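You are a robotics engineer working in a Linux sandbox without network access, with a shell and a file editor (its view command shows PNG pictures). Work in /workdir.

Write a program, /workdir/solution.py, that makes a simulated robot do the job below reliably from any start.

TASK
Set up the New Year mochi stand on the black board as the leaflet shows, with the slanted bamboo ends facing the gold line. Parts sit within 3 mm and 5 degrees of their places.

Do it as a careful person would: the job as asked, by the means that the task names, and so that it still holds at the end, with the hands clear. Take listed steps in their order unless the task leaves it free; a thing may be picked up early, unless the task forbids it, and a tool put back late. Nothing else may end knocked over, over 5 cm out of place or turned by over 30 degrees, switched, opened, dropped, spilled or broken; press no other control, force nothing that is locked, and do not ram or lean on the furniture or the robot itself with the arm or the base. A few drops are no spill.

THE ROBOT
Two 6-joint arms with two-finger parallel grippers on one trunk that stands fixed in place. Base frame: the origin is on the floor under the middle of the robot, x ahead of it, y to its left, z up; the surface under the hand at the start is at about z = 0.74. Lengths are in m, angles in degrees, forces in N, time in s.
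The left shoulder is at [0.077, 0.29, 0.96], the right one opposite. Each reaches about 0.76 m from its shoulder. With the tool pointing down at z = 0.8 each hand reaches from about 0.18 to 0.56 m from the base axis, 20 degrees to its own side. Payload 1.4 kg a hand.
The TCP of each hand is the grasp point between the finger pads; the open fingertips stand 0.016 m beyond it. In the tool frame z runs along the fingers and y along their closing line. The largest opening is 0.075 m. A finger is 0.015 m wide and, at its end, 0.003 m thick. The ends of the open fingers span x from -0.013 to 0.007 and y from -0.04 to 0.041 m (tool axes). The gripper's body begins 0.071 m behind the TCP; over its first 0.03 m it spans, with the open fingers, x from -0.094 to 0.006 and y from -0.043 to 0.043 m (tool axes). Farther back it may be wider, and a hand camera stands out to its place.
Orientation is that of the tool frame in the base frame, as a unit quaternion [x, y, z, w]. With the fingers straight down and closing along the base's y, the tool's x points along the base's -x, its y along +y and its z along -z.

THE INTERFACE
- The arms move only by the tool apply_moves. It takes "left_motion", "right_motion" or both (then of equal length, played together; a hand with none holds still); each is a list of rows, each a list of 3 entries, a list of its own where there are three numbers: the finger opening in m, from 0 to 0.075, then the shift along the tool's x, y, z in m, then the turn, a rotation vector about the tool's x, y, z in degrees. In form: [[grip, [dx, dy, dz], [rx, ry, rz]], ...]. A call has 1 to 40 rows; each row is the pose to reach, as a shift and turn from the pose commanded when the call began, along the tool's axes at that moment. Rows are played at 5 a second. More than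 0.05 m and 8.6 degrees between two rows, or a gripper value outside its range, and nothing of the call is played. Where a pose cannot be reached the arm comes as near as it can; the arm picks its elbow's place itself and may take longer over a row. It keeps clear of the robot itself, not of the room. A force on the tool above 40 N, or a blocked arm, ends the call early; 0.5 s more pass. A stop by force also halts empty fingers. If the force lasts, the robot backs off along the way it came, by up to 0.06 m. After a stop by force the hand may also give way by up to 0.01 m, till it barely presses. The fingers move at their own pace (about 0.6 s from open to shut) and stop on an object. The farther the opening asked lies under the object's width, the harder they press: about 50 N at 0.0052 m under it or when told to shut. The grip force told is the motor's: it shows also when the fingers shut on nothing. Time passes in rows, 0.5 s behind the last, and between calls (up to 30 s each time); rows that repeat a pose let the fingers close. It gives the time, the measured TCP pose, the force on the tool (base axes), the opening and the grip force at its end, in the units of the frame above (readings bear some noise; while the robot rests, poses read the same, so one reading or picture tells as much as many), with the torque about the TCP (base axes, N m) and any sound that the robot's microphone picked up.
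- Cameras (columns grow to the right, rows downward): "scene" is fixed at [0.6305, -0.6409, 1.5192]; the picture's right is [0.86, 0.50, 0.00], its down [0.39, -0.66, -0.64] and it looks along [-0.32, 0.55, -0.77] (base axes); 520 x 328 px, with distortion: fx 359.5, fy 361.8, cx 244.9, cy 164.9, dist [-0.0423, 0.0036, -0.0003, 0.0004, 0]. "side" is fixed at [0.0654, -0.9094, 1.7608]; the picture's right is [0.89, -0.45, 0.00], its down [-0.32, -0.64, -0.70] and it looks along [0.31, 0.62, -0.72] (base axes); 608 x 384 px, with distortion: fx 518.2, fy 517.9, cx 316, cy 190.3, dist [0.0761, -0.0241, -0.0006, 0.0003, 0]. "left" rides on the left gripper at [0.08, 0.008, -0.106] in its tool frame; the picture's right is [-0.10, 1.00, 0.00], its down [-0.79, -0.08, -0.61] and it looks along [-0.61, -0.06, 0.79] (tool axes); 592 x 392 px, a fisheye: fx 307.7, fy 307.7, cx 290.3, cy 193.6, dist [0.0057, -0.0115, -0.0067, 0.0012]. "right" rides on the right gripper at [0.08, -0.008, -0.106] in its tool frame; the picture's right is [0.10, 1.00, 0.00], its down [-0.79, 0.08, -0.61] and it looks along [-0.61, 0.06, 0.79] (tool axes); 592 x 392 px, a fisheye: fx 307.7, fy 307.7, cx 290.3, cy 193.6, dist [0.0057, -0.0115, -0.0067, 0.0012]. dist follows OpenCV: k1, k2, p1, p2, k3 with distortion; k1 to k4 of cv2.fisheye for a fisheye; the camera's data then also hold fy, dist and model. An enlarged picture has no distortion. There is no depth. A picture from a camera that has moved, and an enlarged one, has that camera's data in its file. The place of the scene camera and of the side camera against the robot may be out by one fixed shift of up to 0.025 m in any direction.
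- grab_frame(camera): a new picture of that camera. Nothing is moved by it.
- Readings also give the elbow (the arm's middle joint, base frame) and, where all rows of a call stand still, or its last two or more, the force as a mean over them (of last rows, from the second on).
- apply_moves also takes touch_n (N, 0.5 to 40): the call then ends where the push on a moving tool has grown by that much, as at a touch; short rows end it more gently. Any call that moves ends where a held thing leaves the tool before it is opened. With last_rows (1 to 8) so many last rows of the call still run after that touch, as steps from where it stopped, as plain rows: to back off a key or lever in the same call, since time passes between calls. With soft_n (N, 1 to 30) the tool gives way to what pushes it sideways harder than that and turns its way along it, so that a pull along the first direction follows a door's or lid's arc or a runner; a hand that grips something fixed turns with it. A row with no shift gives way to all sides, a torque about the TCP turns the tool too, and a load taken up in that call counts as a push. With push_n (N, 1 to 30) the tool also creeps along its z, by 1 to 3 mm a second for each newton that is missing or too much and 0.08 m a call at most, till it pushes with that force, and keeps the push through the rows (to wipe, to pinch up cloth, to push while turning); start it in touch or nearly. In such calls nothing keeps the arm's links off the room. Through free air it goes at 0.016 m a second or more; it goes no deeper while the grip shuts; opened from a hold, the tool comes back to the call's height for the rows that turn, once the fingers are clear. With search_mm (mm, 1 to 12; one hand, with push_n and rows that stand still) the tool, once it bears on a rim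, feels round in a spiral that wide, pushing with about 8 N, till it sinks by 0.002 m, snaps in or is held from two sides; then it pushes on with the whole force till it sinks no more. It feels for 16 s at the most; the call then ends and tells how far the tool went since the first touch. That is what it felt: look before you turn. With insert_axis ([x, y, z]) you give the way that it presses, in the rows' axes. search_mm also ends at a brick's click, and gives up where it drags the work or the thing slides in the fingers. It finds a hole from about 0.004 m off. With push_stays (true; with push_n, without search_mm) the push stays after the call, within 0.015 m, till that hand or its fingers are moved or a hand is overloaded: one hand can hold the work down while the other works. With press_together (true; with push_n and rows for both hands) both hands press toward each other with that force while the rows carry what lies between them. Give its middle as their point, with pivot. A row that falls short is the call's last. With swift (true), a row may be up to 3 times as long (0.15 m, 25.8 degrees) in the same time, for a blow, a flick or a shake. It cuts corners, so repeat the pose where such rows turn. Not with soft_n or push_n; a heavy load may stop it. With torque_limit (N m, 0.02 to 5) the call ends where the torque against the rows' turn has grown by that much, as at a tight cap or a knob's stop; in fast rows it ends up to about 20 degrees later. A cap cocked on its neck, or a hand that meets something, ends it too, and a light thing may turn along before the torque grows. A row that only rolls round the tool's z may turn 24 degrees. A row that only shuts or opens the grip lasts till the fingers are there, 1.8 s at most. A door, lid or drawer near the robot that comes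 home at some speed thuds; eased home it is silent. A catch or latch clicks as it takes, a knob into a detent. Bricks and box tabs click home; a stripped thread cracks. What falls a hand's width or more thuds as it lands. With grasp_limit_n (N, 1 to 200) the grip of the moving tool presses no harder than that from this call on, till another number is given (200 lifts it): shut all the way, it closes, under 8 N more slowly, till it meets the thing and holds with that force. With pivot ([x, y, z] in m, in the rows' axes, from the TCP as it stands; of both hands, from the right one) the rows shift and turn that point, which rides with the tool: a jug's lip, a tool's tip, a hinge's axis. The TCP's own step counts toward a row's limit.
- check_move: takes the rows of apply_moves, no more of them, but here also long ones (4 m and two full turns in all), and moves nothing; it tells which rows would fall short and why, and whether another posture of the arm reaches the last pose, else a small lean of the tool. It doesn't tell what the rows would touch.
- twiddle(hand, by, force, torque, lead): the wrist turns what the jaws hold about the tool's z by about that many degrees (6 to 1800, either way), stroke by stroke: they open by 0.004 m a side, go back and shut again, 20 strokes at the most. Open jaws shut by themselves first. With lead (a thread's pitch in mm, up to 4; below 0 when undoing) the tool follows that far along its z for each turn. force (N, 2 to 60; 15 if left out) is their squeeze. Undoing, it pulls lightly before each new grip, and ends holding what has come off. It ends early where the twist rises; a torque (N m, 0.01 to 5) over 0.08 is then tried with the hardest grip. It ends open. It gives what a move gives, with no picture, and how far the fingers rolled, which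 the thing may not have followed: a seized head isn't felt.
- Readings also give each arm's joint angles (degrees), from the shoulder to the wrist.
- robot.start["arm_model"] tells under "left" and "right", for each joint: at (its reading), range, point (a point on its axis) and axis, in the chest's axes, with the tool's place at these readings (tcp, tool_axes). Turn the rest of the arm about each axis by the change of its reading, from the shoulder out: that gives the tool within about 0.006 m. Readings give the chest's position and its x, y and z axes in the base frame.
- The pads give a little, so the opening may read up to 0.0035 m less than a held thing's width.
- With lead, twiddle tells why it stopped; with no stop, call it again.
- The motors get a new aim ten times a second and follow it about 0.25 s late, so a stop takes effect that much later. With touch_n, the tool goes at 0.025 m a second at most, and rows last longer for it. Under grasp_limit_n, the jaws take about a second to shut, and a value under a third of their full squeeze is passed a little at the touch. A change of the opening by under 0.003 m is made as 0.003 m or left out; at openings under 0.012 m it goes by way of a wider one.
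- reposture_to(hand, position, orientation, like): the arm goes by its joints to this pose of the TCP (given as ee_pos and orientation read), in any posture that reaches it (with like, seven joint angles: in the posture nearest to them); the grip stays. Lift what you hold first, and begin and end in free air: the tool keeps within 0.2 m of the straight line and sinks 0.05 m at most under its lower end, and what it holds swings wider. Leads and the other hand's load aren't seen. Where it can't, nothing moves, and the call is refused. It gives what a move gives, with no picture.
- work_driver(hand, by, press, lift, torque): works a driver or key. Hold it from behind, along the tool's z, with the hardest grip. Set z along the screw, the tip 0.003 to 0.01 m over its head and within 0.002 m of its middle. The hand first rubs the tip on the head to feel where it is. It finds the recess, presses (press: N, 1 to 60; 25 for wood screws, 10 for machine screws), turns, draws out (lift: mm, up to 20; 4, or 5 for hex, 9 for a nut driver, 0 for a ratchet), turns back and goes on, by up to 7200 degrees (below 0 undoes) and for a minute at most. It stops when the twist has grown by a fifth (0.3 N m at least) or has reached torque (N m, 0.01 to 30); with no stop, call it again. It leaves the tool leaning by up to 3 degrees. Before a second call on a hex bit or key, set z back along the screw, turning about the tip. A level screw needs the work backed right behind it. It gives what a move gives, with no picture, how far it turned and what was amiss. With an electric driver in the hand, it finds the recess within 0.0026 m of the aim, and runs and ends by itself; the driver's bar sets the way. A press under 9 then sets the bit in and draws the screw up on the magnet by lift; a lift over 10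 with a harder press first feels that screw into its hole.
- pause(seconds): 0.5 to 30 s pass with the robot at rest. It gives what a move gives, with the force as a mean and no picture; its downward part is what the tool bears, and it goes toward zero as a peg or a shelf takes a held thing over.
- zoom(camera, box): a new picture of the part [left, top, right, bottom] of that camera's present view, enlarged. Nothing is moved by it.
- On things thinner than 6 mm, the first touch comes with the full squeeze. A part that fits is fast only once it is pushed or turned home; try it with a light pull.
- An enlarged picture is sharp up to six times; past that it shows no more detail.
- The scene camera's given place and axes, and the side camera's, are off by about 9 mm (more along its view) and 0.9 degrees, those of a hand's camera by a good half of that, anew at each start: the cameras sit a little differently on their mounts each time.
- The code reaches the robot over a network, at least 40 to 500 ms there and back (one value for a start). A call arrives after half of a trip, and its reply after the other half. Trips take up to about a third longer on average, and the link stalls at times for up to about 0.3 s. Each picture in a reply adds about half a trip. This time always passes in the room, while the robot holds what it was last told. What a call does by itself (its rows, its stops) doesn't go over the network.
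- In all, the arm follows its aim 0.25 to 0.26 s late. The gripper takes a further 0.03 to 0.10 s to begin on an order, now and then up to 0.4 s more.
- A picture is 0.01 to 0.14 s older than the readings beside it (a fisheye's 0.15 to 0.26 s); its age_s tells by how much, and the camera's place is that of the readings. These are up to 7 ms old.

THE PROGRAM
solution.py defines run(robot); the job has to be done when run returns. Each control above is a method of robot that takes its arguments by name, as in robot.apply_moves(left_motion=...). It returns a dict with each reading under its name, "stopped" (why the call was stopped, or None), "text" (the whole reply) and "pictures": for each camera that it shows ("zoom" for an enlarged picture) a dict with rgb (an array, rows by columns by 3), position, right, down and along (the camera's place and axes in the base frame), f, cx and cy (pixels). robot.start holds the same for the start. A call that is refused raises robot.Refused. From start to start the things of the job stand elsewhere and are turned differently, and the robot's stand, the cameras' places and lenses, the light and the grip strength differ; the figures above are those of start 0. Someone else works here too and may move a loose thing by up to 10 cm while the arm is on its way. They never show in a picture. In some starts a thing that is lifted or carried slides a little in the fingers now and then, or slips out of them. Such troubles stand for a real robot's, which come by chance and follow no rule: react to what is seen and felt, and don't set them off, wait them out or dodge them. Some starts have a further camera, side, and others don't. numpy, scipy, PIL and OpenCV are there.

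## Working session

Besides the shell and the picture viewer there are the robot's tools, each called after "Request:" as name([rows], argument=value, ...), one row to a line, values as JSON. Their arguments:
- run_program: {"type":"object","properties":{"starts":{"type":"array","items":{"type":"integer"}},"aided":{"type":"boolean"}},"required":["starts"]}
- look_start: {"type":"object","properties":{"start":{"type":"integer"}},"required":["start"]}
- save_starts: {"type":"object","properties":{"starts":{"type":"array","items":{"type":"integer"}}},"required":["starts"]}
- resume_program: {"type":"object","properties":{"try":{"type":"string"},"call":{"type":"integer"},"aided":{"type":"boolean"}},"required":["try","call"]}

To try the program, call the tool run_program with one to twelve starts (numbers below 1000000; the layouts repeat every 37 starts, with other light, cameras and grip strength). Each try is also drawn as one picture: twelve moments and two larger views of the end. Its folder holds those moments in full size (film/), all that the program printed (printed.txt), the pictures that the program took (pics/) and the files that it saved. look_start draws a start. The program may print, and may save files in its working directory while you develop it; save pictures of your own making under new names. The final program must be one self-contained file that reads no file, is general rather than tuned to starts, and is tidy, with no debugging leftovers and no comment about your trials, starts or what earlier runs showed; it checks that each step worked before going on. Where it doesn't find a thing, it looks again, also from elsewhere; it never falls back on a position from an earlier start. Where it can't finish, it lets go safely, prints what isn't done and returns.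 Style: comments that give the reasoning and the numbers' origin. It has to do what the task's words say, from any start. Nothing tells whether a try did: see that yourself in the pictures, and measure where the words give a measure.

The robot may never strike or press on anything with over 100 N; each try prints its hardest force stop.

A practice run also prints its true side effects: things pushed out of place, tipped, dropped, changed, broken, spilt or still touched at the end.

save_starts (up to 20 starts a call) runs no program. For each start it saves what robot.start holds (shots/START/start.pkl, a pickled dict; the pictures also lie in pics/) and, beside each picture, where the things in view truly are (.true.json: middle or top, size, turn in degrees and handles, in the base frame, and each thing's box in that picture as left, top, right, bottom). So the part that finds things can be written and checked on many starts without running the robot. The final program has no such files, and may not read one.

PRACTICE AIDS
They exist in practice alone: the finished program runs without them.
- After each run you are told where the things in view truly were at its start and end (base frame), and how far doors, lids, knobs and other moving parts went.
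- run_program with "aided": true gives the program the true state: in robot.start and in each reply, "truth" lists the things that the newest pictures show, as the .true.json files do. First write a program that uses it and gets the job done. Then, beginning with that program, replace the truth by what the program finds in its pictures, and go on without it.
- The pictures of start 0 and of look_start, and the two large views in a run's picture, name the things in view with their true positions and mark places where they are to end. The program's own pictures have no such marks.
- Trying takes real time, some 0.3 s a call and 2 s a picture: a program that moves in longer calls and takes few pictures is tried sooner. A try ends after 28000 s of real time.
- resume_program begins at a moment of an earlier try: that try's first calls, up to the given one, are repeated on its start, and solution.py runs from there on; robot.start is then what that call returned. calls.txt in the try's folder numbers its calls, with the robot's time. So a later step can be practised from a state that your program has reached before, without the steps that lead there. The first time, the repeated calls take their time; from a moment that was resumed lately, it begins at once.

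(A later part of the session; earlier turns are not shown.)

```bash
cd /workdir && cat src/70_planning.py
```

```text
# ---------------------------------------------------------------- clearance, ways and plans

HOVER = 22 * MM      # a part's foot above the mouth of its place; slow descents this long land best
TRAVEL_ROOM = 0.022  # beside a moving arm, which trails its aim and cuts corners
TRAVEL_SPEED = 25 * DEG
LINK_RADIUS = 0.04
# The controller keeps this far from the axes of the other upper arm, forearm and wrist, as check_move shows.
LINK_GUARDS = 0.14, 0.11, 0.095
TRUNK = [cuboid((-200, 145), (-400, 400), (0, 930)), cuboid((-100, 115), (-100, 100), (930, 1700))]
# Other people's things stand farther along the bench, none within 0.58 m of the board's middle.
NEIGHBOURS = [cuboid((-300, 400), y, (-22, 80)) for y in ((570, 1200), (-1200, -570))]
NEIGHBOURS += [cuboid((80, 400), (540, 1200), (-22, 250))]

# A part's way to a goal with one grip. Sink: how deep it goes in there. Taker: the other hand's move, at a hand-over.
Move = collections.namedtuple("Move", "cost arm grip width goal sink taker", defaults=[None, 0, None])


def cheapest(moves):
    return min([Move(np.inf, None, None, None), *moves], key=lambda move: move.cost)


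def hand_bodies(tool, opening):
    """The hand as posed groups of solids, the camera last."""
    fingers = [(tool @ pose(p=(0, side * opening / 2, 0)), finger) for finger, side in zip(FINGERS, (1, -1))]
    return fingers + [(tool, PALM), (tool, CAMERA)]


def link_points(arm, joints):
    """The elbow, the middle of the forearm, and the two joints of the wrist."""
    points = arm.kin.links(joints)[1]
    return np.stack([points[..., 2, :], points[..., 2:4, :].mean(-2), points[..., 3, :], points[..., 4, :]], -2)


def arm_bodies(arm, joints, opening, radii=LINK_GUARDS):
    ball = lathe([(450, -1000), (1050, -420), (1050, 420), (450, 1000)], sides=8).points
    points = arm.kin.links(joints)[1]
    links = [Solid(np.vstack([radius * ball + points[i], radius * ball + points[i + 1]])) for i, radius in enumerate(radii, 1)]
    return [(np.eye(4), links)] + hand_bodies(arm.tool(joints), opening)


def arm_distances(arm, joints, opening, bodies, load=None):
    """Distances as above for the arm at a stack of joint angles; the load is points in the tool frame."""
    hand, needs = HAND_POINTS + HAND_SIDES * np.reshape(opening, (-1, 1, 1)) / 2, HAND_ROOM
    if load is not None:
        hand, needs = np.vstack([hand[0], load]), np.r_[needs, np.zeros(len(load))]
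    points = np.concatenate([apply(arm.tool(joints), hand), link_points(arm, joints)], -2)
    return distances(points, np.r_[needs, np.full(4, LINK_RADIUS)], bodies)


def stand_off(part, T, tool):
    """Where the hand starts toward a grip: halfway between above it and behind it, 25 mm over the part's top."""
    way = unit(UP - tool[..., :3, 2] - tool[..., :3, 1] * tool[..., 2:3, 1])  # in the plane between the fingers
    rise = apply(T, part.box)[..., 2].max(-1) - tool[..., 2, 3] + 0.016 * np.abs(tool[..., 2, 2]) + 0.025
    return shifted(tool, way * (rise / np.maximum(way[..., 2], 0.3))[..., None])


class Scene:
    """What is known of the bench, and what the arms can do on it."""

    def __init__(self, arms):
        self.arms, self.parts = arms, parts_in_order()
        arms[1].other, arms[0].other = arms
        self.board = Thing("board", board_shape(), Patch(IS_RED, 8, (600, 3500)))
        self.leaflet, self.holder = Thing("leaflet", leaflet_shape()), Thing("fan holder", holder_shape())
        self.fan = next(part for part in self.parts if part.name == "fan")

    def due(self):
        return next((part for part in self.parts if not part.done), None)

    def carry_loads(self):
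        for arm in self.arms:
            if arm.load:
                arm.load.pose = arm.tool() @ arm.hold

    def things(self, without=()):
        self.carry_loads()
        return [thing for thing in (self.board, self.leaflet, self.holder, *self.parts)
                if thing.pose is not None and thing not in without]

    def bodies(self, without=()):
        found = [(thing.pose, thing.shape.solids) for thing in self.things(without)] + [(np.eye(4), TRUNK)]
        if self.board.pose is not None:
            found.append((standing(*self.board.pose[:3, 3]), NEIGHBOURS))
        return found

    def bodies_for(self, arm):
        """All that this arm must keep off, the other arm included, and the points of its own load."""
        other = arm.other
        load = arm.load and apply(arm.hold, arm.load.points)
        return self.bodies([arm.load]) + arm_bodies(other, other.joints(), other.grip), load

    # Ways

    def way(self, arm, goal):
        """The shortest clear way to these joint angles, by way of poses above and behind its ends: its corners
        and its speed. Where no roomy way exists, one with half the room is taken at half the speed."""
        start = arm.joints()
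        bodies, load = self.bodies_for(arm)
        ends = np.array([start, goal])
        end_room = arm_distances(arm, ends, arm.grip, bodies, load)
        known = {}

        def clear(a, b, care):
            if (a.tobytes(), b.tobytes()) not in known:
                path = np.linspace(a, b, int(np.abs(b - a).max() / (2 * DEG)) + 2)
                gone = np.linalg.norm(arm.tool(path)[:, None, :3, 3] - arm.tool(ends)[:, :3, 3], axis=-1)
                known[a.tobytes(), b.tobytes()] = gone[..., None], arm_distances(arm, path, arm.grip, bodies, load)
            gone, room = known[a.tobytes(), b.tobytes()]
            # Near its ends a way may be as tight as they are.
            return np.all(room >= np.minimum((end_room - 2 * MM + 0.2 * care ** 2 * gone).min(1), care * TRAVEL_ROOM))

        def corners(joints):
            T = arm.tool(joints)
            back = unit((arm.kin.base - T[:3, 3]) * (1, 1, 0))
            shifts = np.array([up * UP + b * back for up in (0.03, 0.06, 0.1, 0.15, 0.21) for b in (0, 0.04, 0.09, 0.16)])
            found = arm.joints_for(shifted(T, shifts))
            found[:, 3] = np.minimum(found[:, 3], 80 * DEG)  # high up, the hand has to lean forward
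            return [joints, *found[arm.room(found) > 3 * DEG]]

        def length(way):
            return np.linalg.norm(np.diff(way, axis=0) * (1, 1, 1, 0.5, 0.5, 0.3), axis=1).sum()

        ways = sorted(((start, a, b, goal) for a in corners(start) for b in corners(goal)), key=length)
        for care, way in itertools.product((1, 0.5), ways):
            if clear(*way[:2], care) and clear(*way[2:], care) and clear(*way[1:3], care):
                return np.array(way), care * TRAVEL_SPEED
        return None

    def viewpoints(self, arm, points, distance, without=()):
        """Poses of the tool from which the camera sees these points from that far, clear of its fingers.
        Each has a cost that grows with what is hidden, and as the arm nears a joint's end or a thing."""
        headings, tilts = np.mgrid[-100:101:12.5, -30:51:10].reshape(2, -1) * DEG
        R, seat = turn(2, headings) @ turn(1, -tilts) @ FINGERS_DOWN, arm.seat()
        tools = pose(R, points.mean(0) - R @ apply(seat, distance * unit(np.array([0, -0.25, 1]))))
        joints, (bodies, _) = arm.joints_for(tools), self.bodies_for(arm)
        able = arm.room(joints) > 6 * DEG
        gaps = arm_distances(arm, joints[able], OPEN, bodies).min(-1) if able.any() else []
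        other, found = arm.other, []
        screens = self.bodies(without) + arm_bodies(other, other.joints(), other.width, [LINK_RADIUS] * 3)
        for T, q, gap in zip(tools[able], joints[able], gaps):
            if gap > 0.015:
                eye = (T @ seat)[:3, 3]
                hidden = np.any([solid.hides(apply(inv(B), eye), apply(inv(B), points), 0) for B, solids in screens for solid in solids], 0)
                found.append((3 * hidden.mean() + np.exp(-arm.room(q) / (15 * DEG)) + 40 * (FAR - gap), T))
        return found

    # Plans

    def effort(self, arm, part, T, grips, widths, bodies):
        """How awkward it is to take or leave a part at T with these grips: infinite if impossible, else a sum
        that grows as joints near their ends, as the hand leans, and as it nears something. Without bodies,
        only the joints are judged. T may be a stack."""
        tools = T @ grips
        # The grip is judged a little raised, as the fingertips may brush what the part stands on.
        stations = np.stack([shifted(tools, 3 * MM * UP), stand_off(part, T, tools), shifted(tools, (part.sink + HOVER) * UP)])
        joints = arm.joints_for(stations)
        room = arm.room(joints).min(0)
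        cost = 2 * np.exp(-np.maximum(room, 0) / (6 * DEG)) + 0.2 * ((lean_of(-tools) - 15 * DEG) / (45 * DEG)) ** 2
        # An arm that is nearly straight is soft up and down and can hardly correct its reach.
        cost = np.where(room > 2.5 * DEG, cost + 2 * np.exp(-np.maximum(joints[0, ..., 2] - 20 * DEG, 0) / (12 * DEG)), np.inf)
        able = np.isfinite(cost)
        if bodies and able.any():
            openings = opening_for(np.broadcast_to(widths, able.shape)[able])
            ways = np.stack([joints[0][able], (joints[0][able] + joints[1][able]) / 2, joints[1][able]])
            gaps = arm_distances(arm, ways, openings, bodies).min(0)
            cost[able] += np.where(gaps.min(-1) > 0, np.exp(-np.maximum(gaps, 0) / (5 * MM)).sum(-1), np.inf)
        return cost

    def efforts(self, part, poses, grips, widths):
        """The efforts by pose, arm and grip."""
        bodies = self.bodies([part])
        return np.array([[self.effort(arm, part, T, grips, widths, bodies) for arm in self.arms] for T in poses])

    def free_places(self, part):
        places = self.board.pose @ part.places
        taken = [other.pose[:3, 3] for other in self.parts if other.name == part.name and other is not part and other.pose is not None]
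        return np.array([T for T in places if all(np.linalg.norm(T[:3, 3] - p) > 0.03 for p in taken)])

    def drift_below(self, part):
        """How far the part that carries this one in the stack stands off its own place."""
        n = self.parts.index(part)
        return (self.parts[n - 1].pose - self.board.pose)[:3, 3] * (1, 1, 0) if 0 < n < 5 and self.parts[n - 1].done else np.zeros(3)

    def misplacement(self, part, seen):
        """How far a part seen there is from the nearest of its places, as a share of the 3 mm and 5 degrees allowed.
        In the stack, it has to suit both the board and the part below."""
        if part is self.fan and self.in_slot(seen):  # the slot holds its foot to 0.5 mm and its heading to 4 degrees
            return lean_of(seen) * part.middle[2] / (3 * MM)
        middle = pose(p=part.middle)
        misses = np.array([offset(part.alike(seen, T) @ middle, T @ middle) for T in self.free_places(part)])
        misses[:, 2] /= 2  # heights are measured less well, and only tell whether it has gone home
        misses[:, :3] = max(misses[:, :3], misses[:, :3] - self.drift_below(part), key=np.linalg.norm)
        return np.maximum(np.linalg.norm(misses[:, :3], axis=1) / (3 * MM), np.linalg.norm(misses[:, 3:], axis=1) / (5 * DEG)).min()

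    def free_spots(self, part, rest=np.eye(4)):
        """Poses on the table, in front of the board or beside it, where a part can be set down in this way.
        They leave a hand room round the part that is due."""
        board = self.board.pose[:3, 3] * (1, 1, 0)
        spots = board + np.mgrid[-0.17:0.06:0.02, -0.36:0.37:0.02, TABLE_Z:1].reshape(3, -1).T
        radius = np.linalg.norm(apply(rest, part.points)[:, :2], axis=1).max()
        room = distances(spots[:, None] + 0.015 * UP, radius, self.bodies([part]))[:, 1:].min(1) > 0.018
        room &= spots[:, 0] - radius > board[0] - 0.21
        if self.due() is not part and self.due().pose is not None:
            room &= np.linalg.norm(spots - self.due().pose[:3, 3], axis=1) > 0.15
        return pose(turn(2, np.arange(0, 360, 15) * DEG), spots[room, None]).reshape(-1, 4, 4) @ rest

    def hand_with(self, part):
        return next((arm for arm in self.arms if arm.load is part), None)

    def on_board(self, part):
        return self.board.shape.solids[0].distance(apply(inv(self.board.pose), part.pose[:3, 3]) * (1, 1, 0)) < 1e-6

    def in_holder(self):
        return (self.holder.pose is not None and not self.hand_with(self.fan)
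                and near(self.fan.pose, self.holder.pose @ IN_HOLDER, 8, 10))

    def in_slot(self, T):
        return near(T, self.board.pose @ self.fan.places[0], 3, 6)

    def tipped_in_slot(self):
        """Whether the fan is off its place chiefly because it leans forward or back."""
        forward, sideways = np.abs(self.fan.pose[2, :2])
        return self.in_slot(self.fan.pose) and forward > max(sideways, 1 * DEG)

    def topmost(self, part):
        """The highest part that rests on this one, or the part itself."""
        pile = [other for other in self.parts if other.pose is not None and not other.lost
                and np.linalg.norm((other.pose - part.pose)[:2, 3]) < 0.035]
        return max(pile, key=lambda other: apply(other.pose, other.middle)[2])

    def holds(self, part):
        """The grips that a part's next move can begin with: their costs for each arm, their poses, their widths."""
        hand = self.hand_with(part)
        if hand:
            costs = np.array([[0 if arm is hand else np.inf] for arm in self.arms])
            return costs, inv(hand.hold)[None], np.array([hand.span])
        return self.efforts(part, [part.pose], part.grips, part.widths)[0] + part.doubts, part.grips, part.widths

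    def plan(self, part, direct=True):
        """The next move of a part: to its place if one grip serves at both ends, else to a change of grip."""
        places = shifted(self.free_places(part), self.drift_below(part) / 2)
        here, grips, widths = self.holds(part)
        there = self.efforts(part, places, grips, widths)
        k, a, g = np.unravel_index(np.argmin(here + there), there.shape)
        moves = [Move(here[a, g] + there[k, a, g], self.arms[a], grips[g], widths[g], places[k], part.sink)] * direct
        firsts = self.easiest(here, grips, widths)
        if cheapest(moves).cost > 4:
            if self.hand_with(part):
                there = self.efforts(part, places, part.grips, part.widths)
            seconds = self.easiest(there.min(0) + part.doubts, part.grips, part.widths)
            if part is self.fan:
                moves += self.hand_overs(part, firsts, seconds)
            else:
                moves += self.relays(part, firsts, self.free_spots(part), seconds)
        if np.isinf(cheapest(moves).cost) and lean_of(part.pose) > 20 * DEG:
            moves = self.rightings(part, firsts)
        if np.isinf(cheapest(moves).cost):
            raise NoGrip(f"no grip takes the {part.name} toward its place")
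        return cheapest(moves)

    def rightings(self, part, firsts):
        """Moves that stand a fallen part up on the table, or turn it as it lies so that a hand then can."""
        moves = self.relays(part, firsts, self.free_spots(part)) if part is not self.fan else []
        if np.isfinite(cheapest(moves).cost):
            return moves
        tilts = np.arctan2(-part.grips[:, 2, 0], -part.grips[:, 2, 2]) / DEG
        leans = np.where((tilts > 0) & (tilts < (115 if part is self.fan else 55)), lean_of(-part.pose @ part.grips), np.inf)
        seconds = self.easiest(np.array([leans, leans]), part.grips, part.widths)
        return self.relays(part, firsts, self.free_spots(part, part.resting(part.pose[:3, :3])), seconds)

    def hindrance(self, part):
        """A part on the table without which this one could be taken."""
        loose = [other for other in self.parts if not (other.done or other.pose is None or other in (part, self.fan))]
        for other in sorted(loose, key=lambda other: np.linalg.norm((other.pose - part.pose)[:3, 3]))[:3]:
            T, other.pose = other.pose, None
            try:
                self.plan(part)
                return other
            except NoGrip:
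                continue
            finally:
                other.pose = T
        raise NoGrip(f"no grip takes the {part.name} toward its place")

    def way_out(self, part):
        """The move that leaves a held part safely: the fan in its holder, any other on the table."""
        to_holder = part is self.fan and self.holder.pose is not None
        spots = (self.holder.pose @ IN_HOLDER)[None] if to_holder else self.free_spots(part)
        move = cheapest(self.relays(part, self.easiest(*self.holds(part)), spots))
        if np.isinf(move.cost):
            raise NoGrip(f"there is no place to set the {part.name} down")
        return move._replace(sink=HOLDER_DEPTH * to_holder)

    def steadying(self):
        """The best way to have the fingers on both faces of the fan's leaf as it stands in its slot."""
        costs, grips, widths = self.holds(self.fan)
        move = cheapest(self.easiest(np.where(widths < 5 * MM, costs, np.inf), grips, widths))
        if np.isinf(move.cost):
            raise NoGrip("no hand gets to the fan's leaf")
        return move

    def easiest(self, costs, grips, widths):
        return [Move(costs[a, g], self.arms[a], grips[g], widths[g])
                for a in (0, 1) for g in np.argsort(costs[a])[:12] if np.isfinite(costs[a, g])]

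    def costs_at(self, part, moves, spots, bodies=None):
        return np.array([move.cost + self.effort(move.arm, part, spots, move.grip, move.width, bodies) for move in moves])

    def relays(self, part, firsts, spots, seconds=None):
        """The best move with one of the first grips to one of the spots, where one of the second can take over."""
        def costs(spots, bodies):
            onward = 0 if seconds is None else self.costs_at(part, seconds, spots, bodies).min(0)
            return self.costs_at(part, firsts, spots, bodies) + onward

        if not firsts or seconds == [] or not len(spots):
            return []
        # Clearance is slow to work out, so that is done for a sample of the spots that the joints allow.
        rough = costs(spots, None).min(0)
        order = np.argsort(rough)[:np.isfinite(rough).sum() + 1]
        spots = spots[order[np.unique((np.linspace(0, 0.7, 60) ** 2 * len(order)).astype(int))]]
        total = costs(spots, self.bodies([part]))
        i, k = np.unravel_index(np.argmin(total), total.shape)
        return [firsts[i]._replace(cost=total[i, k] + 1, goal=spots[k])]

    def hand_overs(self, part, firsts, seconds):
        """The fan can't stand by itself, so it goes from hand to hand in the air, low over the table.
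        One that is picked up lying is passed leaning, as no hand gets low enough to hold it upright."""
        leans = (0, 25, 50) if not firsts or lean_of(-firsts[0].grip) > 65 * DEG else (0,)
        spots = np.array([standing(x, y, z, yaw * DEG) for x in np.arange(0.36, 0.49, 0.04) for y in np.arange(-0.24, 0.25, 0.06)
                          for z in (0.78, 0.82, 0.86) for yaw in range(-60, 61, 15)])
        spots = np.vstack([spots @ pose(p=FAN_HUB * MM) @ pose(turn(1, lean * DEG)) @ pose(p=-FAN_HUB * MM) for lean in leans])
        bodies = self.bodies([part])
        spots = spots[distances(apply(spots, part.points), 0, bodies).min(1) > 0.035]
        pairs = [(giver, taker, min(self.passing(part, giver, taker), self.passing(part, taker, giver)))
                 for giver in firsts for taker in seconds if giver.arm is not taker.arm]
        pairs = [(giver._replace(cost=giver.cost + 1 + 4 * np.exp(-gap / (5 * MM))), taker) for giver, taker, gap in pairs if gap > 2 * MM]
        moves = []
        for giver, taker in sorted(pairs, key=lambda pair: pair[0].cost + pair[1].cost)[:12]:
            rough = self.costs_at(part, [giver, taker], spots).sum(0)
            best = spots[np.argsort(rough + 4 * spots[:, 2, 3])[:40]]
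            total = self.costs_at(part, [giver, taker], best, bodies).sum(0) + 4 * (best[:, 2, 3] - 0.78)
            for k in np.argsort(total)[:np.isfinite(total).sum()]:
                joints = [move.arm.joints_for(best[k] @ move.grip) for move in (giver, taker)]
                links = distances(link_points(taker.arm, joints[1]), LINK_RADIUS, arm_bodies(giver.arm, joints[0], giver.width))
                if links[1:].min() > 0.015:
                    moves.append(giver._replace(cost=total[k], goal=best[k], taker=taker))
                    break
        return moves

    @staticmethod
    def passing(part, moving, still):
        """The clearance between an open hand on its way to or from a part and the hand that holds it."""
        away = (stand_off(part, np.eye(4), moving.grip) - moving.grip)[:3, 3]
        tools = np.array([shifted(moving.grip, share * away) for share in (0, 0.15, 0.4)])
        hand = apply(tools, HAND_POINTS + HAND_SIDES * opening_for(moving.width) / 2)
        return distances(hand, HAND_ROOM / 2, hand_bodies(still.grip, still.width))[:, 1:].min()
```

```bash
cd /workdir && cat src/80_eyes.py && cat tmp/h5.py tmp/h8.py tmp/sumr.py
```

```text
# ---------------------------------------------------------------- looking

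BOARD_Z = TABLE_Z + 0.022
BENCH = (0.22, -0.62), (0.82, 0.62)  # corners of the stretch of table where the job's things may be
GOOD = 0.6  # right fits have a quality of 0.7 to 1, wrong ones seldom over 0.5


class HandView(View):
    """A hand camera's picture, kept with the arm's readings so that it can be placed anew after a calibration."""

    def __init__(self, picture, arm):
        super().__init__(picture, None)
        self.arm, self.q, self.lag, self.opening = arm, arm.q, arm.aim - arm.q, arm.width
        self.other_arm = arm_bodies(arm.other, arm.other.joints(), arm.other.width, [LINK_RADIUS] * 3)

    def tool(self):
        return self.arm.tool(self.q + self.arm.slack(self.q, self.lag, self.arm.errors))


class Eyes:
    """Finds the things in the hand cameras' pictures. The fixed cameras are too far off and miss parts of the table."""

    def __init__(self, robot, scene):
        self.robot, self.scene = robot, scene
        self.calibration = Calibration(scene.arms)

    def update(self, views):
        """Places the views, and what may hide things in them, by what is now known."""
        for view in views:
            view.camera = view.tool() @ view.arm.seat()
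            view.screens = [(None, *body, 2 * MM) for body in hand_bodies(view.tool(), view.opening)[:-1]]
            view.screens += [(thing.shape, thing.pose, thing.shape.solids, 1.5 * MM) for thing in self.scene.things()]
            view.screens += [(None, *body, 5 * MM) for body in view.other_arm]
        return views

    def whole(self, arm):
        return self.update([HandView(self.robot.grab_frame(camera=arm.side)["pictures"][arm.side], arm)])[0]

    def close_up(self, view, points):
        """An enlarged picture round these points; it shows finer detail than the whole one."""
        uv, size = view.project(points), np.array(view.rgb.shape[1::-1])
        half = min(max(0.6 * np.ptp(uv, axis=0).max(), 50), size[1] / 2 - 1)
        middle = np.clip((uv.min(0) + uv.max(0)) / 2, half, size - half)
        reply = self.robot.zoom(camera=view.arm.side, box=[int(c) for c in (*(middle - half), *(middle + half))])
        return self.update([HandView(reply["pictures"]["zoom"], view.arm)])[0]

    def calibrate(self, views):
        """From the first pictures: each camera's seat on its hand, the board's place and the arms' errors."""
        board = self.scene.board
        for arm in self.scene.arms:
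            own = [view for view in views if view.arm is arm]
            for view in own:
                view.camera, view.screens = arm.seat(), []
            found = climb(own, fingers_shape(), np.eye(4), spread(5, 5, 0.5, 0.5))
            if found.quality > GOOD and not arm.load:
                self.calibration.tips[arm] = apply(inv(arm.seat()) @ found.pose, FINGERTIPS)
        # At first a camera's direction is off by up to 7 degrees, so each view is searched by itself.
        for rough in True, False:
            self.calibration.records, seen = {arm: [] for arm in self.scene.arms}, []
            for view in self.update(views):
                if rough:
                    spots = self.spots(view, board.patch, BOARD_Z + board.patch.height * MM)
                    guesses = [standing(x, y, BOARD_Z, yaw * DEG) for yaw in (0, -15, 15, -30, 30) for x, y, _ in spots]
                for T in guesses if rough else [board.pose]:
                    found = climb([view], board.shape, T, spread(10, 12, 3.5, 3.5) if rough else spread(3, 3, 1, 1))
                    if found.quality > 0.8 and found.count > 150:
                        self.calibration.add(view, found)
                        seen.append(found.pose)
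                        break
            if not all(self.calibration.records.values()):
                return False
            board.pose = self.calibration.solve(standing(*seen[0][:2, 3], BOARD_Z, yaw_of(seen[0])))
        return True

    @staticmethod
    def spots(view, patch, level):
        P = patches(view, patch, level)
        return P[np.all((P[:, :2] > BENCH[0]) & (P[:, :2] < BENCH[1]), 1)]

    def find_leaflet(self, views, last_look):
        """It stands behind the board, 0.2 to 0.3 m from the red block. It matters only as something to keep off,
        so if it doesn't show even at the last look, the hands keep off the nearest of these places."""
        leaflet, board = self.scene.leaflet, self.scene.board
        fits = [climb(self.update(views), leaflet.shape, board.pose @ standing(0.24, y, TABLE_Z - BOARD_Z), spread(25, 3, 1, 5))
                for y in (0, -0.07, 0.07)]
        found = max(fits, key=lambda f: f.quality)
        if found.quality > 0.45:
            leaflet.pose = standing(*found.pose[:2, 3], TABLE_Z, yaw_of(found.pose))
        elif last_look:
            leaflet.pose = board.pose @ standing(0.2, 0, TABLE_Z - BOARD_Z)

    def leads(self, part, view, last):
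        """Stacks of poses worth trying for a part, one for each patch of its colour. At first it stands on the table,
        the fan facing the robot in its holder. A lost one may lie in any way, on the board or on the stack too; and as
        its patch may not stand out there, a grid round the place where it was last, and its own places, are tried as well."""
        scene, is_fan = self.scene, part is self.scene.fan
        stacks = [IN_HOLDER @ pose(turn(2, np.arange(-60, 61, 30) * DEG)) if is_fan else part.rests(0)]
        levels, others = [TABLE_Z], scene.bodies([part, scene.holder] if is_fan else [part])
        if part.lost:
            stacks += [part.rests(lean) for lean in part.leans]
            levels += [BOARD_Z + other.places[0, 2, 3] for other in scene.parts[:5]]
        for rests, level in itertools.product(stacks, levels):
            feet = self.spots(view, part.patch, level + apply(rests[0], part.patch.height * MM * UP)[2])
            if last is not None and rests is stacks[0]:
                feet = np.vstack([feet, last + np.mgrid[-2:3, -2:3, :1].reshape(3, -1).T * 0.015])
            for x, y, _ in feet:
                below, above = distances(np.array([[(x, y, level + z)] for z in (-2 * MM, 12 * MM)]), 0, others).min(1)
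                if below < 6 * MM < above and (last is None or np.hypot(x - last[0], y - last[1]) < 0.2):
                    yield standing(x, y, level) @ rests
        if part.lost:
            yield from (T @ part.rests(0) for T in scene.free_places(part)[::part.turns])

    def find(self, part, views, last=None):
        """The best fit of a part to any lead in these views, or None."""
        tries = [(np.linalg.norm(guesses[0, :3, 3] - view.eye), view, guesses)
                 for view in self.update(views) for guesses in self.leads(part, view, last)]
        best, merit = None, GOOD - 0.25
        for distance, view, guesses in sorted(tries, key=lambda attempt: attempt[0]):
            handicap = 0.3 * distance  # far off, even a wrong shape comes within a pixel
            if 0.95 - handicap > merit:
                lean, pivot = 7 if part.lost else 0.7, pose(p=apply(guesses[0], part.patch.height * MM * UP))
                fits = [fit([view], part.shape, T, spread_about(T, pivot, (6, 6, 1.5), (lean, lean, 12))) for T in guesses]
                T = max(fits, key=sureness).pose
                found = fit([view], part.shape, T, spread_about(T, pivot, (4, 4, 1), (lean / 2, lean / 2, 8)))
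                if sureness(found) - handicap > merit:
                    best, merit = found, sureness(found) - handicap
        return best

    def see_board(self, view):
        """Learns from the board in this view and makes the arm's pose agree with it. Tells whether the board showed.
        The pedestal and the dish hide much of it, so once they sit in their places their own edges count with it."""
        arm, board = view.arm, self.scene.board
        riders = [(part.shape, inv(board.pose) @ part.pose) for part in self.scene.parts[:2] if part.done]
        found = climb([view], board.shape, board.pose, spread(3, 3, 0.7, 0.7), riders)
        if found.quality < GOOD or found.count < 60:
            return False
        if riders:  # they sit only within a millimetre of where they are thought to be, so the board has the last word
            alone = fit([view], board.shape, found.pose, spread(1, 1, 0.3, 0.3))
            found = alone if alone.quality > 0.7 and alone.count > 100 else found
        in_camera = inv(view.camera) @ found.pose
        if found.quality > 0.8 and found.count > 200:
            self.calibration.add(view, found)
            change = self.calibration.solve(board.pose) @ inv(board.pose)
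            for thing in self.scene.things():
                thing.pose = change @ thing.pose
        arm.drift = np.eye(4)
        arm.drift = board.pose @ inv(view.tool() @ arm.seat() @ in_camera)
        self.update([view])
        return True

    def measure(self, part, views, spread, guesses=None):
        """Fits a part near its known pose, or the best of some guesses, in enlarged pictures. None if it isn't there."""
        guesses = [part.pose] if guesses is None else guesses
        closes = [self.close_up(view, np.vstack([apply(T, part.box) for T in guesses])) for view in views]
        riders = [(self.scene.holder.shape, inv(IN_HOLDER))] if part is self.scene.fan and self.scene.in_holder() else []
        fits = [climb(closes, part.shape, T, spread, riders) for T in guesses]
        found = fit(closes, part.shape, max(fits, key=sureness).pose, spread / 2, riders)
        return part.alike(found.pose, part.pose) if found.quality > GOOD - 0.1 else None


def sureness(found):
    """A fit's quality, less an allowance for chance where only a part of the thing shows."""
    return found.quality - 0.4 * (1 - found.share)
import glob,re,sys
for d in sorted(glob.glob('runs/%s_*'%sys.argv[1])):
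    out=[]; rel=False
    for l in open(d+'/log.txt'):
        m=re.search(r'\[(\S+) (\S+) (\S+) \|',l)
        if l.startswith('PLAN fan') and 'handover' not in l: out.append('\n  %s%s'%(l.split()[4][0],l.split()[7]))
        if l.startswith('TROUBLE'): out.append('!! '+l.strip())
        if l.startswith('  over'): out.append('(%s,%s,%.0f)'%(m[1],m[2],float(m[3])))
        if l.startswith('  press'): out.append('p%.0f'%float(m[3])+('(%s,%s)'%(m[1],m[2]) if float(m[3])>11.5 and len(sys.argv)>2 else ''))
        if l.startswith('  stir'): out.append('s%.0f'%float(m[3])+('(%s,%s)'%(m[1],m[2]) if float(m[3])>11.5 else ''))
        if 'AGAIN' in l: out.append('|')
        if 'RELEASE' in l: out.append(l.split()[1].upper()); rel=True
        if 'SEATED' in l and rel: out.append('[%s %s]'%tuple(l.split('|')[1].split()[:2]))
        m=re.match(r'  LEAN (\S+) (\S+) ',l)
        if m and rel: out.append('=> %s/%s'%(m[1],m[2])); rel=False
    print(d[5:],' '.join(out))
# fan releases: geometry against outcome
import sys,pickle,glob,re,numpy as np,os
exec(''.join(open(f).read() for f in sorted(glob.glob('src/*.py'))))
rows=[]
for d in sorted(sum([glob.glob('runs/%s_*'%r) for r in sys.argv[1:]],[])):
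    V,start=pickle.load(open(d+'/views.pkl','rb')); L=open(d+'/log.txt').read().split('\n'); on=False; how='relax'
    txt=open(d+'/calls_text.txt').read().split('--- ')[1:]
    for i,l in enumerate(L):
        if l.startswith('PLAN'): on='fan' in l and 'handover' not in l; side=l.split()[4] if on else None
        if l.startswith(('NOTE','INSPECT')): on=False
        if 'RELEASE' in l: how=l.split()[1]
        if on and 'SEATED' in l:
            g=[x for x in L[i:] if x.startswith('  grip')][0]; n=int(re.search(r'@(\d+)',g)[1])
            v=[v for v in V if v['n']<n and v['side']==side][-1]; R=v['tool'][:3,:3]
            m=[x for x in L[i:] if 'measure fan' in x][0]; o=re.search(r'\| (\S+) (\S+) (\S+)\]',m)
            if not o: continue
            get=lambda k,key:np.array(eval(re.search(side+'_'+key+r': (\[.*\])',txt[k-1])[1]))
            j=n-1
            while 'apply_moves' not in txt[j-1].split('\n')[0]: j-=1
            dp=(get(n,'ee_pos')-get(j,'ee_pos'))*1e3
            rows.append((g.split()[3],side[0],np.sign(R[0,1]) if abs(R[0,1])>.7 else 0,how,'%s %s'%(d[5:],l[9:].ljust(34)),'open %4.1f %4.1f %4.1f'%tuple(dp),'=> %5s %5s'%(o[1],o[2])))
for r in sorted(rows): print(*r)
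# compact summary of a run's logs
import sys,glob,re
for d in sorted(glob.glob(f'/workdir/runs/{sys.argv[1]}_start*'),key=lambda d:int(d.split('start')[1])):
    if len(sys.argv)>2 and d.split('start')[1] not in sys.argv[2:]: continue
    out=[]; last=''
    for l in open(d+'/log.txt'):
        l=l.rstrip()
        if l.startswith('PLAN'):
            m=re.match(r'PLAN (.*) @(\d+) t\d+ (\w)\w+ cost (\S+)',l); out.append('| %s@%s%s%s'%(m.group(1)[:3],m.group(2),m.group(3),'*' if ('-22.0]' in l or 'handover' in l) else ''))
        elif 'measure' in l:
            last=l
            if 'NONE' in l: out.append('NONE')
        elif 'SEATED False' in l: out.append('unseated')
        elif 'MISPLACED' in l:
            m=re.search(r'est-truth (\S+) (\S+)',last); out.append(l.split()[-1]+('(%s,%s)'%m.groups() if m else ''))
        elif 'board False' in l: out.append('nb')
        elif '!!' in l: out.append('!'+('left' if 'left the tool' in l else l[6:90]))
        elif l.startswith(('TROUBLE','END','NOTE')) or 'Error' in l: out.append('<'+l[:110]+'>')
    print(d.split('start')[1],' '.join(out))
```

```bash
cd /workdir && export PYTHONPATH=$PYTHONPATH:/workdir/tmp && cp -r src bak/src_ctx13 && cat tmp/h7.py && python3 tmp/h7.py 035 | cut -c1-200 | head -60; python3 tmp/h5.py 035 | cut -c1-220
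```

```text
# lifts of the fan: residual at the end
import sys,pickle,glob,numpy as np,os
exec(''.join(open(f).read() for f in sorted(glob.glob('src/*.py'))))
f=lambda v:'%5.1f %5.1f %5.1f | %4.1f %4.1f %4.1f'%(*(v[:3]*1e3),*(v[3:]/DEG))
for d in sorted(sum([glob.glob('runs/%s_*'%r) for r in sys.argv[1:]],[])):
    V,start=pickle.load(open(d+'/views.pkl','rb')); M=pickle.load(open(d+'/moves.pkl','rb'))
    K={s:Kinematics(start,s) for s in('left','right')}; prev={'left':None,'right':None}; k=0
    for i,m in enumerate(M):
        if m['by']=='line' and m['load']=='fan' and prev[m['side']] is None:
            F=K[m['side']].forward; e=offset(F(m['at1']),F(m['path'][-1]))
            v=[v for v in V if v['n']<=m['n']][-1]; T=v['poses'][8]; inslot=np.linalg.norm((inv(v['poses'][0])@T)[:2,3]-(.066,0))<.01
            if np.linalg.norm(e[:3])>0.005 or inslot: print(d[5:],m['n'],m['side'][0],'slot' if inslot else 'HOLDER','%.0f'%(lean_of(-F(m['at1']))/DEG),'lean %4.1f %4.1f'%(-T[2,0]/DEG,T[2,1]/DEG),f(e),m['stopped'] or '')
        prev[m['side']]=m['load']
035_start38 97 l slot 67 lean  3.1  0.4   1.5  -0.1   0.7 | -0.0 -0.4 -0.0 
035_start38 151 r slot 80 lean  2.9 -0.2   0.9  -1.7   0.7 | -0.2  0.1 -0.0 
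035_start38 204 l slot 71 lean -2.2  0.5   2.4  -0.6   2.7 | -0.2 -1.0 -0.0 
035_start38 256 r slot 75 lean  1.1 -0.1  -2.1   0.4  -2.1 | -0.3  0.3  0.1 
035_start38 304 l slot 60 lean -2.2 -0.1   0.6  -1.1  -1.8 |  0.0  0.1  0.0 
035_start38 364 l slot 71 lean  3.3  0.2   3.6  -0.9   7.7 | -0.2 -1.5  0.1 
035_start43 77 r slot 69 lean  3.3 -0.2  -2.9  -7.1 -39.4 | -3.6  2.6 -1.4 
035_start43 130 l slot 56 lean -2.9  0.2   0.8   2.3   0.1 |  0.1 -0.2  0.2 
035_start43 233 r slot 73 lean  0.4  0.5  -0.1  -1.5   0.9 |  0.4  0.5  0.2 
035_start48 95 l slot 66 lean  0.1  0.1  -0.2   0.3  -0.4 |  0.1  0.6 -0.0 
035_start48 149 l slot 64 lean  2.4  0.2   0.1  -1.2  -2.5 |  0.7 -0.1  0.1 
035_start50 84 l slot 50 lean  3.2 -0.3   0.1  -0.5  -1.3 | -0.1 -0.6 -0.0 
035_start50 136 r slot 61 lean  0.1 -0.1   1.4  -0.9   2.3 |  0.2 -0.3  0.1 
035_start50 189 r slot 55 lean  0.2 -0.0   0.3  -0.7  -0.1 | -0.2 -0.2  0.1 
035_start50 247 l slot 56 lean  3.4  0.2   0.9   0.5   0.4 |  0.0  0.1  0.1 
035_start50 295 l slot 50 lean  3.4  0.0 -15.2  13.9 -39.9 |  3.7  5.2 -0.4 
035_start52 78 r slot 56 lean  3.3 -0.0  -0.9  -0.6  -0.4 |  0.2 -0.0  0.2 
035_start52 127 r slot 60 lean -1.4  0.0  -1.1  -1.0  -1.0 |  0.0  0.0 -0.1 
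035_start52 175 r slot 56 lean  3.2 -0.0  -0.2  -0.7   0.4 |  0.1 -0.1 -0.0 
035_start52 224 r slot 56 lean  3.1 -0.0  -0.9  -0.4  -0.9 | -0.1  0.2  0.1 
035_start52 275 r slot 66 lean  3.1 -0.0   0.5  -0.2   1.2 |  0.0 -0.1 -0.0 
035_start52 322 r slot 66 lean  3.1 -0.0  -0.5  -0.6  -0.0 | -0.0 -0.1  0.0 
035_start56 79 r slot 58 lean -3.4 -0.2   0.0  -1.8  -1.7 | -0.7 -0.4 -0.5 
035_start38 
  l54/8 (3.1,1.5,23) p9 p1 | (-2.3,-1.0,19) p15 s4 p-0 PLAIN [-1.6 1.1] => 2.8/0.0 
  l65/16 (-1.6,-0.7,22) p16 s8 p0 | (0.2,-0.5,23) p9 p-0 RELAX [-0.0 -0.1] => 2.8/-0.1 
  r79/16 (1.5,0.4,23) p10 p1 | (1.3,0.3,24) p9 p2 s-2 PLAIN [-0.5 -1.6] => -2.2/0.0 
  l69/17 (-6.7,-1.4,18) p8 p0 | (2.5,2.0,24) p15 s7 p-1 RELAX [-0.3 0.5] => 1.2/-0.0 
  r74/20 (1.2,1.1,24) p14 s7 p-1 | (3.5,-0.6,24) p14 s8 p1 PLAIN [0.0 -1.1] => -1.6/-0.0 
  l60/18 (-2.1,0.1,21) p16 s11 p0 | (1.0,-0.8,24) p16 s9 p-0 RELAX [0.1 0.5] => 3.2/-0.1 
  l70/15 (-2.1,1.5,16) p10 p0 | (-1.7,0.1,21) p8 p-1 PLAIN [-0.4 0.0] => 0.1/-0.0
035_start43 
  r60/56 (-0.9,-0.2,22) p15 s10 p-0 | (-0.6,0.3,25) p9 p-0 RELAX [0.1 -0.0] => 3.2/-0.0 
  r70/21 
  r74/18 (-1.0,-1.3,20) p10 p-1 | (0.3,-1.1,22) p14 s7 p1 PLAIN [-0.0 -0.7] => -1.7/-0.1 
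  l55/15 
  l55/12 
  l55/17 
  l54/11 
  l56/16 
  l54/13 !! TROUBLE @163 t360 the fan doesn't get to its place 
  l54/13 (-1.3,1.5,19) p11 p3 s2 s2 | (0.5,1.5,20) p9 p1 RELAX [-0.2 0.2] => -0.0/0.1 
  r70/22 
  r70/22 
  r70/22 
  r72/20 
  r73/21 
  r73/19 
  r72/21 
  r73/19 !! TROUBLE @265 t571 the fan doesn't get to its place 
  r73/19 
  r72/22 
  r73/19 
  r73/21 
  r73/19 
  r73/22 !! TROUBLE @298 t654 the fan doesn't get to its place 
  r73/22 
  r73/19 
  r72/22 !! TROUBLE @316 t704 the fan or its place doesn't show as it should
035_start48 
  l65/43 (-0.3,-2.0,23) p10 p-0 | (0.5,-1.2,22) p8 p-1 RELAX [-0.0 -0.1] => 0.2/0.1 
  l64/25 (-2.2,-0.3,21) p9 p-1 | (0.3,-0.0,24) p8 p-1 PLAIN [0.3 -0.1] => 2.1/0.1 
  l64/24 (0.9,-1.0,28) p16 s8 p-1 | (-1.9,-0.1,19) p12 s4 p-1 RELAX [0.1 -0.1] => 3.4/0.0 
  r70/22 !! TROUBLE @198 t368 the fan isn't where it was !! TROUBLE @201 t381 no grip takes the fan toward its place !! TROUBLE @201 t381 no grip takes the fan toward its place !! TROUBLE @201 t381 no grip takes the fan 
035_start50 
  r60/47 (0.2,0.6,24) p15 s13(-0.4,0.3) s9 p0 | (-0.4,0.5,25) p10 p1 RELAX [0.4 0.1] => 2.9/-0.4 
  l50/36 (1.5,1.7,21) p15 s7 p-1 | (3.8,0.7,23) p8 p-0 PLAIN [0.6 -0.3] => -0.1/-0.0 
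  r59/29 (-1.8,1.1,22) p6 p2 s0 | (1.5,1.0,24) p16 s11 p0 RELAX [-0.2 0.2] => 0.4/0.1 
  r55/35 (-1.0,2.3,24) p8 p1 | (1.8,-3.2,21) p13 s8 p3 s1 PLAIN [0.0 -0.1] => 3.2/0.1 
  l56/53 (0.7,-1.9,25) p15 s11 p-1 | (-0.3,-1.8,24) p14 s9 p-1 RELAX [0.1 0.3] => 3.1/0.0 
  l56/53 !! TROUBLE @300 t439 the fan or its place doesn't show as it should 
  l60/51 (-0.8,-0.8,21) p17 s18(-0.7,-0.9) s18(-1.6,-0.6) (0.3,1.6,23) p11 p8 s9 s9 (-0.9,-0.8,24) p11 p2 (-2.2,-1.1,21) p9 p7 s8 s7 !! TROUBLE @360 t538 the fan won't go into its place
035_start52 
  r60/58 (0.2,0.7,23) p13 s11 p1 | (-0.6,1.4,23) p14 s12 s10 p2 PLAIN [-0.3 -0.0] => 3.2/-0.1 
  r56/68 (1.1,1.3,25) p9 p1 | (0.3,1.0,23) p11 p1 RELAX [0.2 0.1] => -1.4/0.0 
  r61/61 (-0.2,-0.7,24) p10 p0 | (0.6,0.9,24) p11 p1 PLAIN [-0.1 -0.0] => 3.3/-0.1 
  r56/68 (-0.2,-0.4,24) p9 p1 | (-0.4,0.5,24) p10 p-0 RELAX [0.1 0.1] => 3.2/-0.1 
  r56/68 (-0.4,-0.2,23) p11 p-1 | (0.2,-2.6,24) p15 s12(0.0,-0.2) s9 p2 s0 PLAIN [0.2 -0.1] => 3.2/-0.1 
  r66/53 (0.9,0.3,25) p11 p2 s-0 | (-1.3,0.8,22) p11 p1 RELAX [-0.1 -0.4] => 3.1/-0.2 
  r66/52 (0.7,0.2,24) p14 s11 p0 | (-0.3,-0.2,23) p8 p2 s-0 PLAIN [0.1 -0.6] => -1.1/-0.1
035_start56 
  r60/38 (-0.6,1.2,24) p15 s9 p2 s0 | (2.1,-0.7,24) p9 p-2 PLAIN [-0.1 -0.3] => -3.1/0.1 
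  r60/39 
  r58/29 (0.5,0.2,23) p10 p2 | (0.6,0.5,24) p12 s12(-1.0,-0.6) s12(-1.3,0.8) RELAX [-0.7 0.3] !! TROUBLE @123 t239 the fan isn't where it was let go
```

```bash
cd /workdir && sed -n 95,280p src/50_shapes.py
```

```text
def fan_shape():
    """The leaf has ten ribs, red and gold by turns, with the two middle ones red."""
    angles = np.linspace(-65, 65, 11) * DEG
    rim = FAN_HUB + 52 * np.c_[0 * angles, np.sin(angles), np.cos(angles)]
    leaf = Solid(MM * np.vstack([np.vstack([rim, FAN_HUB]) + [x, 0, 0] for x in (1.5, -1.5)]))
    stem = cuboid((-2, 2), (-5, 5), (0, 116))
    marks = [stroke(0.7 * FAN_HUB + 0.3 * rim[i] + [x, 0, 0], rim[i] + [x, 0, 0],
                    way * np.array([0, np.cos(angles[i]), -np.sin(angles[i])]), RED, 3)
             for x in (1.6, -1.6) for i, way in zip((1, 2, 3, 4, 6, 7, 8, 9), itertools.cycle((1, -1)))]
    return Shape([leaf, stem], marks, [(leaf, WARM), (stem, RED)])


IN_HOLDER, HOLDER_DEPTH = standing(0, 0, 7 * MM), 27 * MM  # the fan's pose in its stone holder, and how deep that is


def holder_shape():
    stone = cuboid((-28, 28), (-33, 33), (0, 34))
    return Shape([stone], outlines=[(stone, COOL)])


def leaflet_shape():
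    tent = Solid(MM * np.array([(x, y, z) for y in (-210, 210) for x, z in ((-96.5, 0), (96.5, 0), (0, 265))]))
    face = [(-95.8, -210, 2), (-95.8, 210, 2), (0, 210, 265), (0, -210, 265)]
    return Shape([tent], [figure(np.array(face) - [0.5, 0, 0], PALE, 6)])


# The hand, in the tool frame. The fingers are given shut; the first lies on the side of +y.
FINGER_SECTIONS = (16, -6.4, 2.7), (-11.3, -25, 7.5), (-38, -46, 18.7), (-57, -94, 26), (-72, -94, 26)  # z, back, thickness
FINGERS = [[Solid(MM * np.array([(x, side * y, z) for z, back, thick in sections for x in (7, back) for y in (0, thick)]))
            for sections in (FINGER_SECTIONS[:2], FINGER_SECTIONS[1:3], FINGER_SECTIONS[2:])] for side in (1, -1)]
TIP_CORNERS = MM * np.array([(7, 0, 16), (-6.4, 0, 16)])
PALM = [cuboid((-94, 13), (-44, 44), (-100, -70)), lathe([(32, -200), (32, -100)], (-44, 0), 8)]
CAMERA = [cuboid((-10, 102), (-24, 24), (-150, -103))]


def fingers_shape():
    """The outline of the open fingers, as their own camera sees it."""
    path = np.array([(-41.3, 37.5, -35), (-6.4, 37.5, 15.9), (7, 37.5, 15.5), (7, 40.2, 15.5), (7, 45, -11.3), (7, 54.9, -35)])
    outward = np.array([(-1, 0, 1), (0, 0, 1), (0, 0, 1), (0, 3, 1), (0, 3, 1)])
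    marks = [stroke(path[i] * mirror, path[i + 1] * mirror, outward[i] * mirror, DARK, step)
             for mirror in ((1, 1, 1), (1, -1, 1)) for i, step in enumerate((2, 0.8, 0.4, 1.5, 1.5))]
    return Shape(PALM, marks)


def hand_points():
    """Points on the hand for clearance: the place with shut fingers, the side to which it moves as they open, and
    the room it needs, which grows away from the fingertips, as the error of the hand's direction does."""
    groups = [(solid.surface(step), side) for finger, side in zip(FINGERS, (1, -1))
              for solid, step in zip(finger, (6 * MM, 12 * MM, 24 * MM))]
    groups += [(solid.surface(16 * MM), 0) for solid in PALM + CAMERA]
    points = np.vstack([group for group, _ in groups])
    sides = np.concatenate([np.full(len(group), side) for group, side in groups])
    return points, np.outer(sides, (0, 1, 0)), 0.06 * np.linalg.norm(points - (0, 0, 0.012), axis=1)


HAND_POINTS, HAND_SIDES, HAND_ROOM = hand_points()


# ---------------------------------------------------------------- the parts and how to hold them

GAP = 7 * MM  # between each open finger and the part


def opening_for(width):
    return np.minimum(width + 2 * GAP, OPEN)


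def pinch(point, heading, tilt, depth, floor=0):
    """The tool's pose for a grip at a point of a part (mm), that deep between the pads. The fingers close
    level, across the heading, and lean that far along it (degrees); their tips stay above the floor."""
    R = turn(2, heading * DEG) @ turn(1, -tilt * DEG) @ FINGERS_DOWN
    T = pose(R, MM * (np.array(point) - R @ (-0.3 * depth, 0, 16 - depth)))
    return shifted(T, max(0, floor * MM - apply(T, TIP_CORNERS)[:, 2].min()) * UP)


def round_grips(width, height, depth, floor, headings, tilts=range(-20, 51, 10)):
    return [(pinch((0, 0, height), heading, tilt, depth, floor), width) for heading in headings for tilt in tilts]


def pedestal_wall_grips():
    """By one wall, the hand reaches farther and needs less room."""
    return [(pinch(turn(2, wall * DEG) @ (25.5, 4 * way, 44), wall + 90 * way, tilt, 5), 5)
            for wall in range(0, 360, 90) for way in (1, -1) for tilt in (15, 45, 52)]


def dish_grips():
    """The dish is too wide for the hand, so it is held by its wall; the walls at the corners lie farther out."""
    return [(pinch(turn(2, wall * DEG) @ (60.5 if wall % 90 else 50.35, 0, 20), wall + way, tilt, 5, 15), 3.5)
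            for wall in range(0, 360, 45) for way in (90, -90) for tilt in range(-20, 51, 10)]


def fan_grips():
    """By the faces of the leaf, from above or from either side; by a corner of it, which leaves room for
    the other hand; or by the stem's edges, which reaches farther."""
    grips = []
    for way, tilt in itertools.product((1, -1), range(-95, 96, 5)):
        for radius, spoke, depth in [(30, np.clip(tilt, -45, 45), 12)] + [(39, 51 * np.sign(tilt), 10)] * (abs(tilt) >= 35):
            grips.append((pinch(FAN_HUB + turn(0, way * spoke * DEG) @ (0, 0, radius), 90 * way, tilt, depth), 3))
    return grips + [(pinch((0, 0, z), heading, tilt, 6), 10) for heading in (0, 180) for z, tilt in ((72, 60), (72, 70), (80, 75))]


def flat_fan_grips():
    """By the edges of a stem that lies on the table. It is 4 mm thick, so the fingertips aim 1 mm into the table."""
    tools = [pinch((0, 0, z), 180 * (tilt < 0), tilt, 0) for z in (60, 80) for tilt in (70, 88, 110, -70, -88)]
    return [(shifted(T, (3 * MM - apply(T, TIP_CORNERS)[:, 0].max(), 0, 0)), 10) for T in tools]


class Thing:
    def __init__(self, name, shape, patch=None):
        self.name, self.shape, self.patch, self.pose = name, shape, patch, None
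        self.box = np.array(list(itertools.product(*zip(shape.corners.min(0), shape.corners.max(0)))))
        points = np.vstack([solid.surface(8 * MM) for solid in shape.solids])
        self.points = points[np.unique(np.floor(points / (8 * MM)), axis=0, return_index=True)[1]]


class Part(Thing):
    """A part of the stand. Places: its foot on the board (mm). Turns: how many headings look the same.
    Sink: how deep it goes into or over what carries it (mm). Squeeze: the grip's limit (N).
    Leans: how it can lie after a fall (degrees); the spare grips are for that."""

    def __init__(self, name, shape, patch, places, turns, sink, squeeze, grips, leans=(), spare=()):
        super().__init__(name, shape, patch)
        self.turns, self.sink, self.squeeze, self.free_shape = turns, sink * MM, squeeze, shape
        self.places = np.array([standing(*MM * np.array(place), k * 2 * np.pi / turns)
                                for place in places for k in range(turns)])
        tools, widths = map(np.array, zip(*grips, *spare))
        hands = apply(tools, HAND_POINTS + HAND_SIDES * opening_for(MM * widths)[:, None, None] / 2)
        clear = distances(hands, HAND_ROOM, [(np.eye(4), shape.solids)])[:, 1] > 0
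        clear &= PALM[0].distance(apply(inv(tools), shape.corners)).min(1) > 8 * MM
        self.grips, self.widths = tools[clear], MM * widths[clear]
        # What speaks against each grip, for each arm; it grows when a move with that grip fails.
        self.doubts = np.array([[0.0] * len(grips) + [2.0] * len(spare)] * 2)[:, clear]
        self.middle = self.box.mean(0) * UP
        self.leans, self.soft = leans, "mochi" in name
        self.done, self.lost = False, False
        self.tries, self.miss = 0, np.inf  # how often it was put in its place, and its last misplacement there

    def allowance(self):
        """The misplacement that is put up with, as a share of the 3 mm and 5 degrees allowed. A third is left
        for the error of measuring; after five tries that margin is given up, after eight the trying."""
        return 0.67 if self.tries < 6 else 1 if self.tries < 9 else 3

    def doubt(self, arm, grip):
        apart = offset(self.grips, grip) / ([15 * MM] * 3 + [25 * DEG] * 3)
        self.doubts[int(arm.side == "right")] += np.exp(-np.sum(apart ** 2, 1))

    def alike(self, T, other):
        """Of the poses that look like T, the one whose heading is nearest to another pose's."""
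        turned = yaw_of(inv(T) @ other)
        return T @ standing(0, 0, 0, turned - (0 if self.turns > 4 else wrap(turned, 2 * np.pi / self.turns)))

    def resting(self, R):
        """The poses in which the part, turned by a stack of rotations, rests on the level 0, its patch over the origin."""
        lowest = (R[..., 2, :] @ self.shape.corners.T).min(-1)
        return pose(R, -R[..., 2] * (1, 1, 0) * self.patch.height * MM - lowest[..., None] * UP)

    def rests(self, lean):
        """The ways to rest with this lean, 30 degrees apart: rolled so that it lies lowest, and in any heading."""
        rolls = self.resting(turn(1, lean * DEG) @ turn(2, np.arange(0, 360 // self.turns, 30) * DEG))
        rolls = rolls[rolls[:, 2, 3] < rolls[:, 2, 3].min() + 1.5 * MM]
        return (pose(turn(2, np.arange(0, 360 if lean else 1, 30) * DEG))[:, None] @ rolls).reshape(-1, 4, 4)

    def tumbled(self, T):
        """All the ways to rest with the middle where it is at T."""
        rests = np.vstack([self.rests(lean) for lean in (0, *self.leans)])
        return shifted(rests, ((T - rests) @ pose(p=self.middle))[:, :3, 3])


def parts_in_order():
    """The parts in the leaflet's order. Soft food keeps a dent from 7 N on, and the grip passes a low limit a little."""
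    return [Part("pedestal", pedestal_shape(), Patch(IS_DARK, 30, (900, 7000)), [(0, 0, 0)], 4, 10, 25,
                 round_grips(56, 28, 14, 10, range(0, 360, 90), range(-20, 31, 10)),  # leaning farther, the camera loses its rim
                 [90], round_grips(56, 24, 10, 0, range(0, 360, 90), (40, 50, 60, 88, 110, -70)) + pedestal_wall_grips()),
            Part("dish", dish_shape(), Patch(IS_WHITE, 13, (700, 4000)), [(0, 0, 40.5)], 4, 8, 50, dish_grips()),
            Part("large mochi", mochi_shape(29, 23), Patch(IS_WHITE, 12, (900, 3500)), [(0, 0, 52.5)], 20, 0, 2.5,
                 round_grips(57, 10, 7, 3.5, range(0, 360, 18))),
            Part("small mochi", mochi_shape(22, 19), Patch(IS_WHITE, 10, (500, 2200)), [(0, 0, 75.8)], 20, 0, 2.5,
                 round_grips(43, 8, 6, 3, range(0, 360, 18))),
            Part("orange", orange_shape(), Patch(IS_ORANGE, 11, (200, 1500)), [(0, 0, 93.6)], 1, 0, 3,
                 round_grips(30, 13, 7, 4, range(18, 378, 36)),
                 [60, 90, 113], round_grips(30, 13, 7, 4, range(0, 360, 30), (65, 88, 125, -70, -100))),
            Part("fan", fan_shape(), Patch(IS_RED, 122, (700, 5500)), [(66, 0, -16.2)], 1, 17, 50,
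                 fan_grips(), [90], flat_fan_grips()),
            *(Part("posy", posy_shape(), Patch(IS_GREEN, 52, (300, 2500)), [(0, 98, -6.3), (0, -98, -6.3)], 1, 7, 25,
                   round_grips(36, 19, 8, 10, range(0, 360, 15), range(10, 61, 10)),
                   [90], round_grips(36, 19, 8, 10, range(0, 360, 20), (88, 110, -70))) for _ in range(2))]
```

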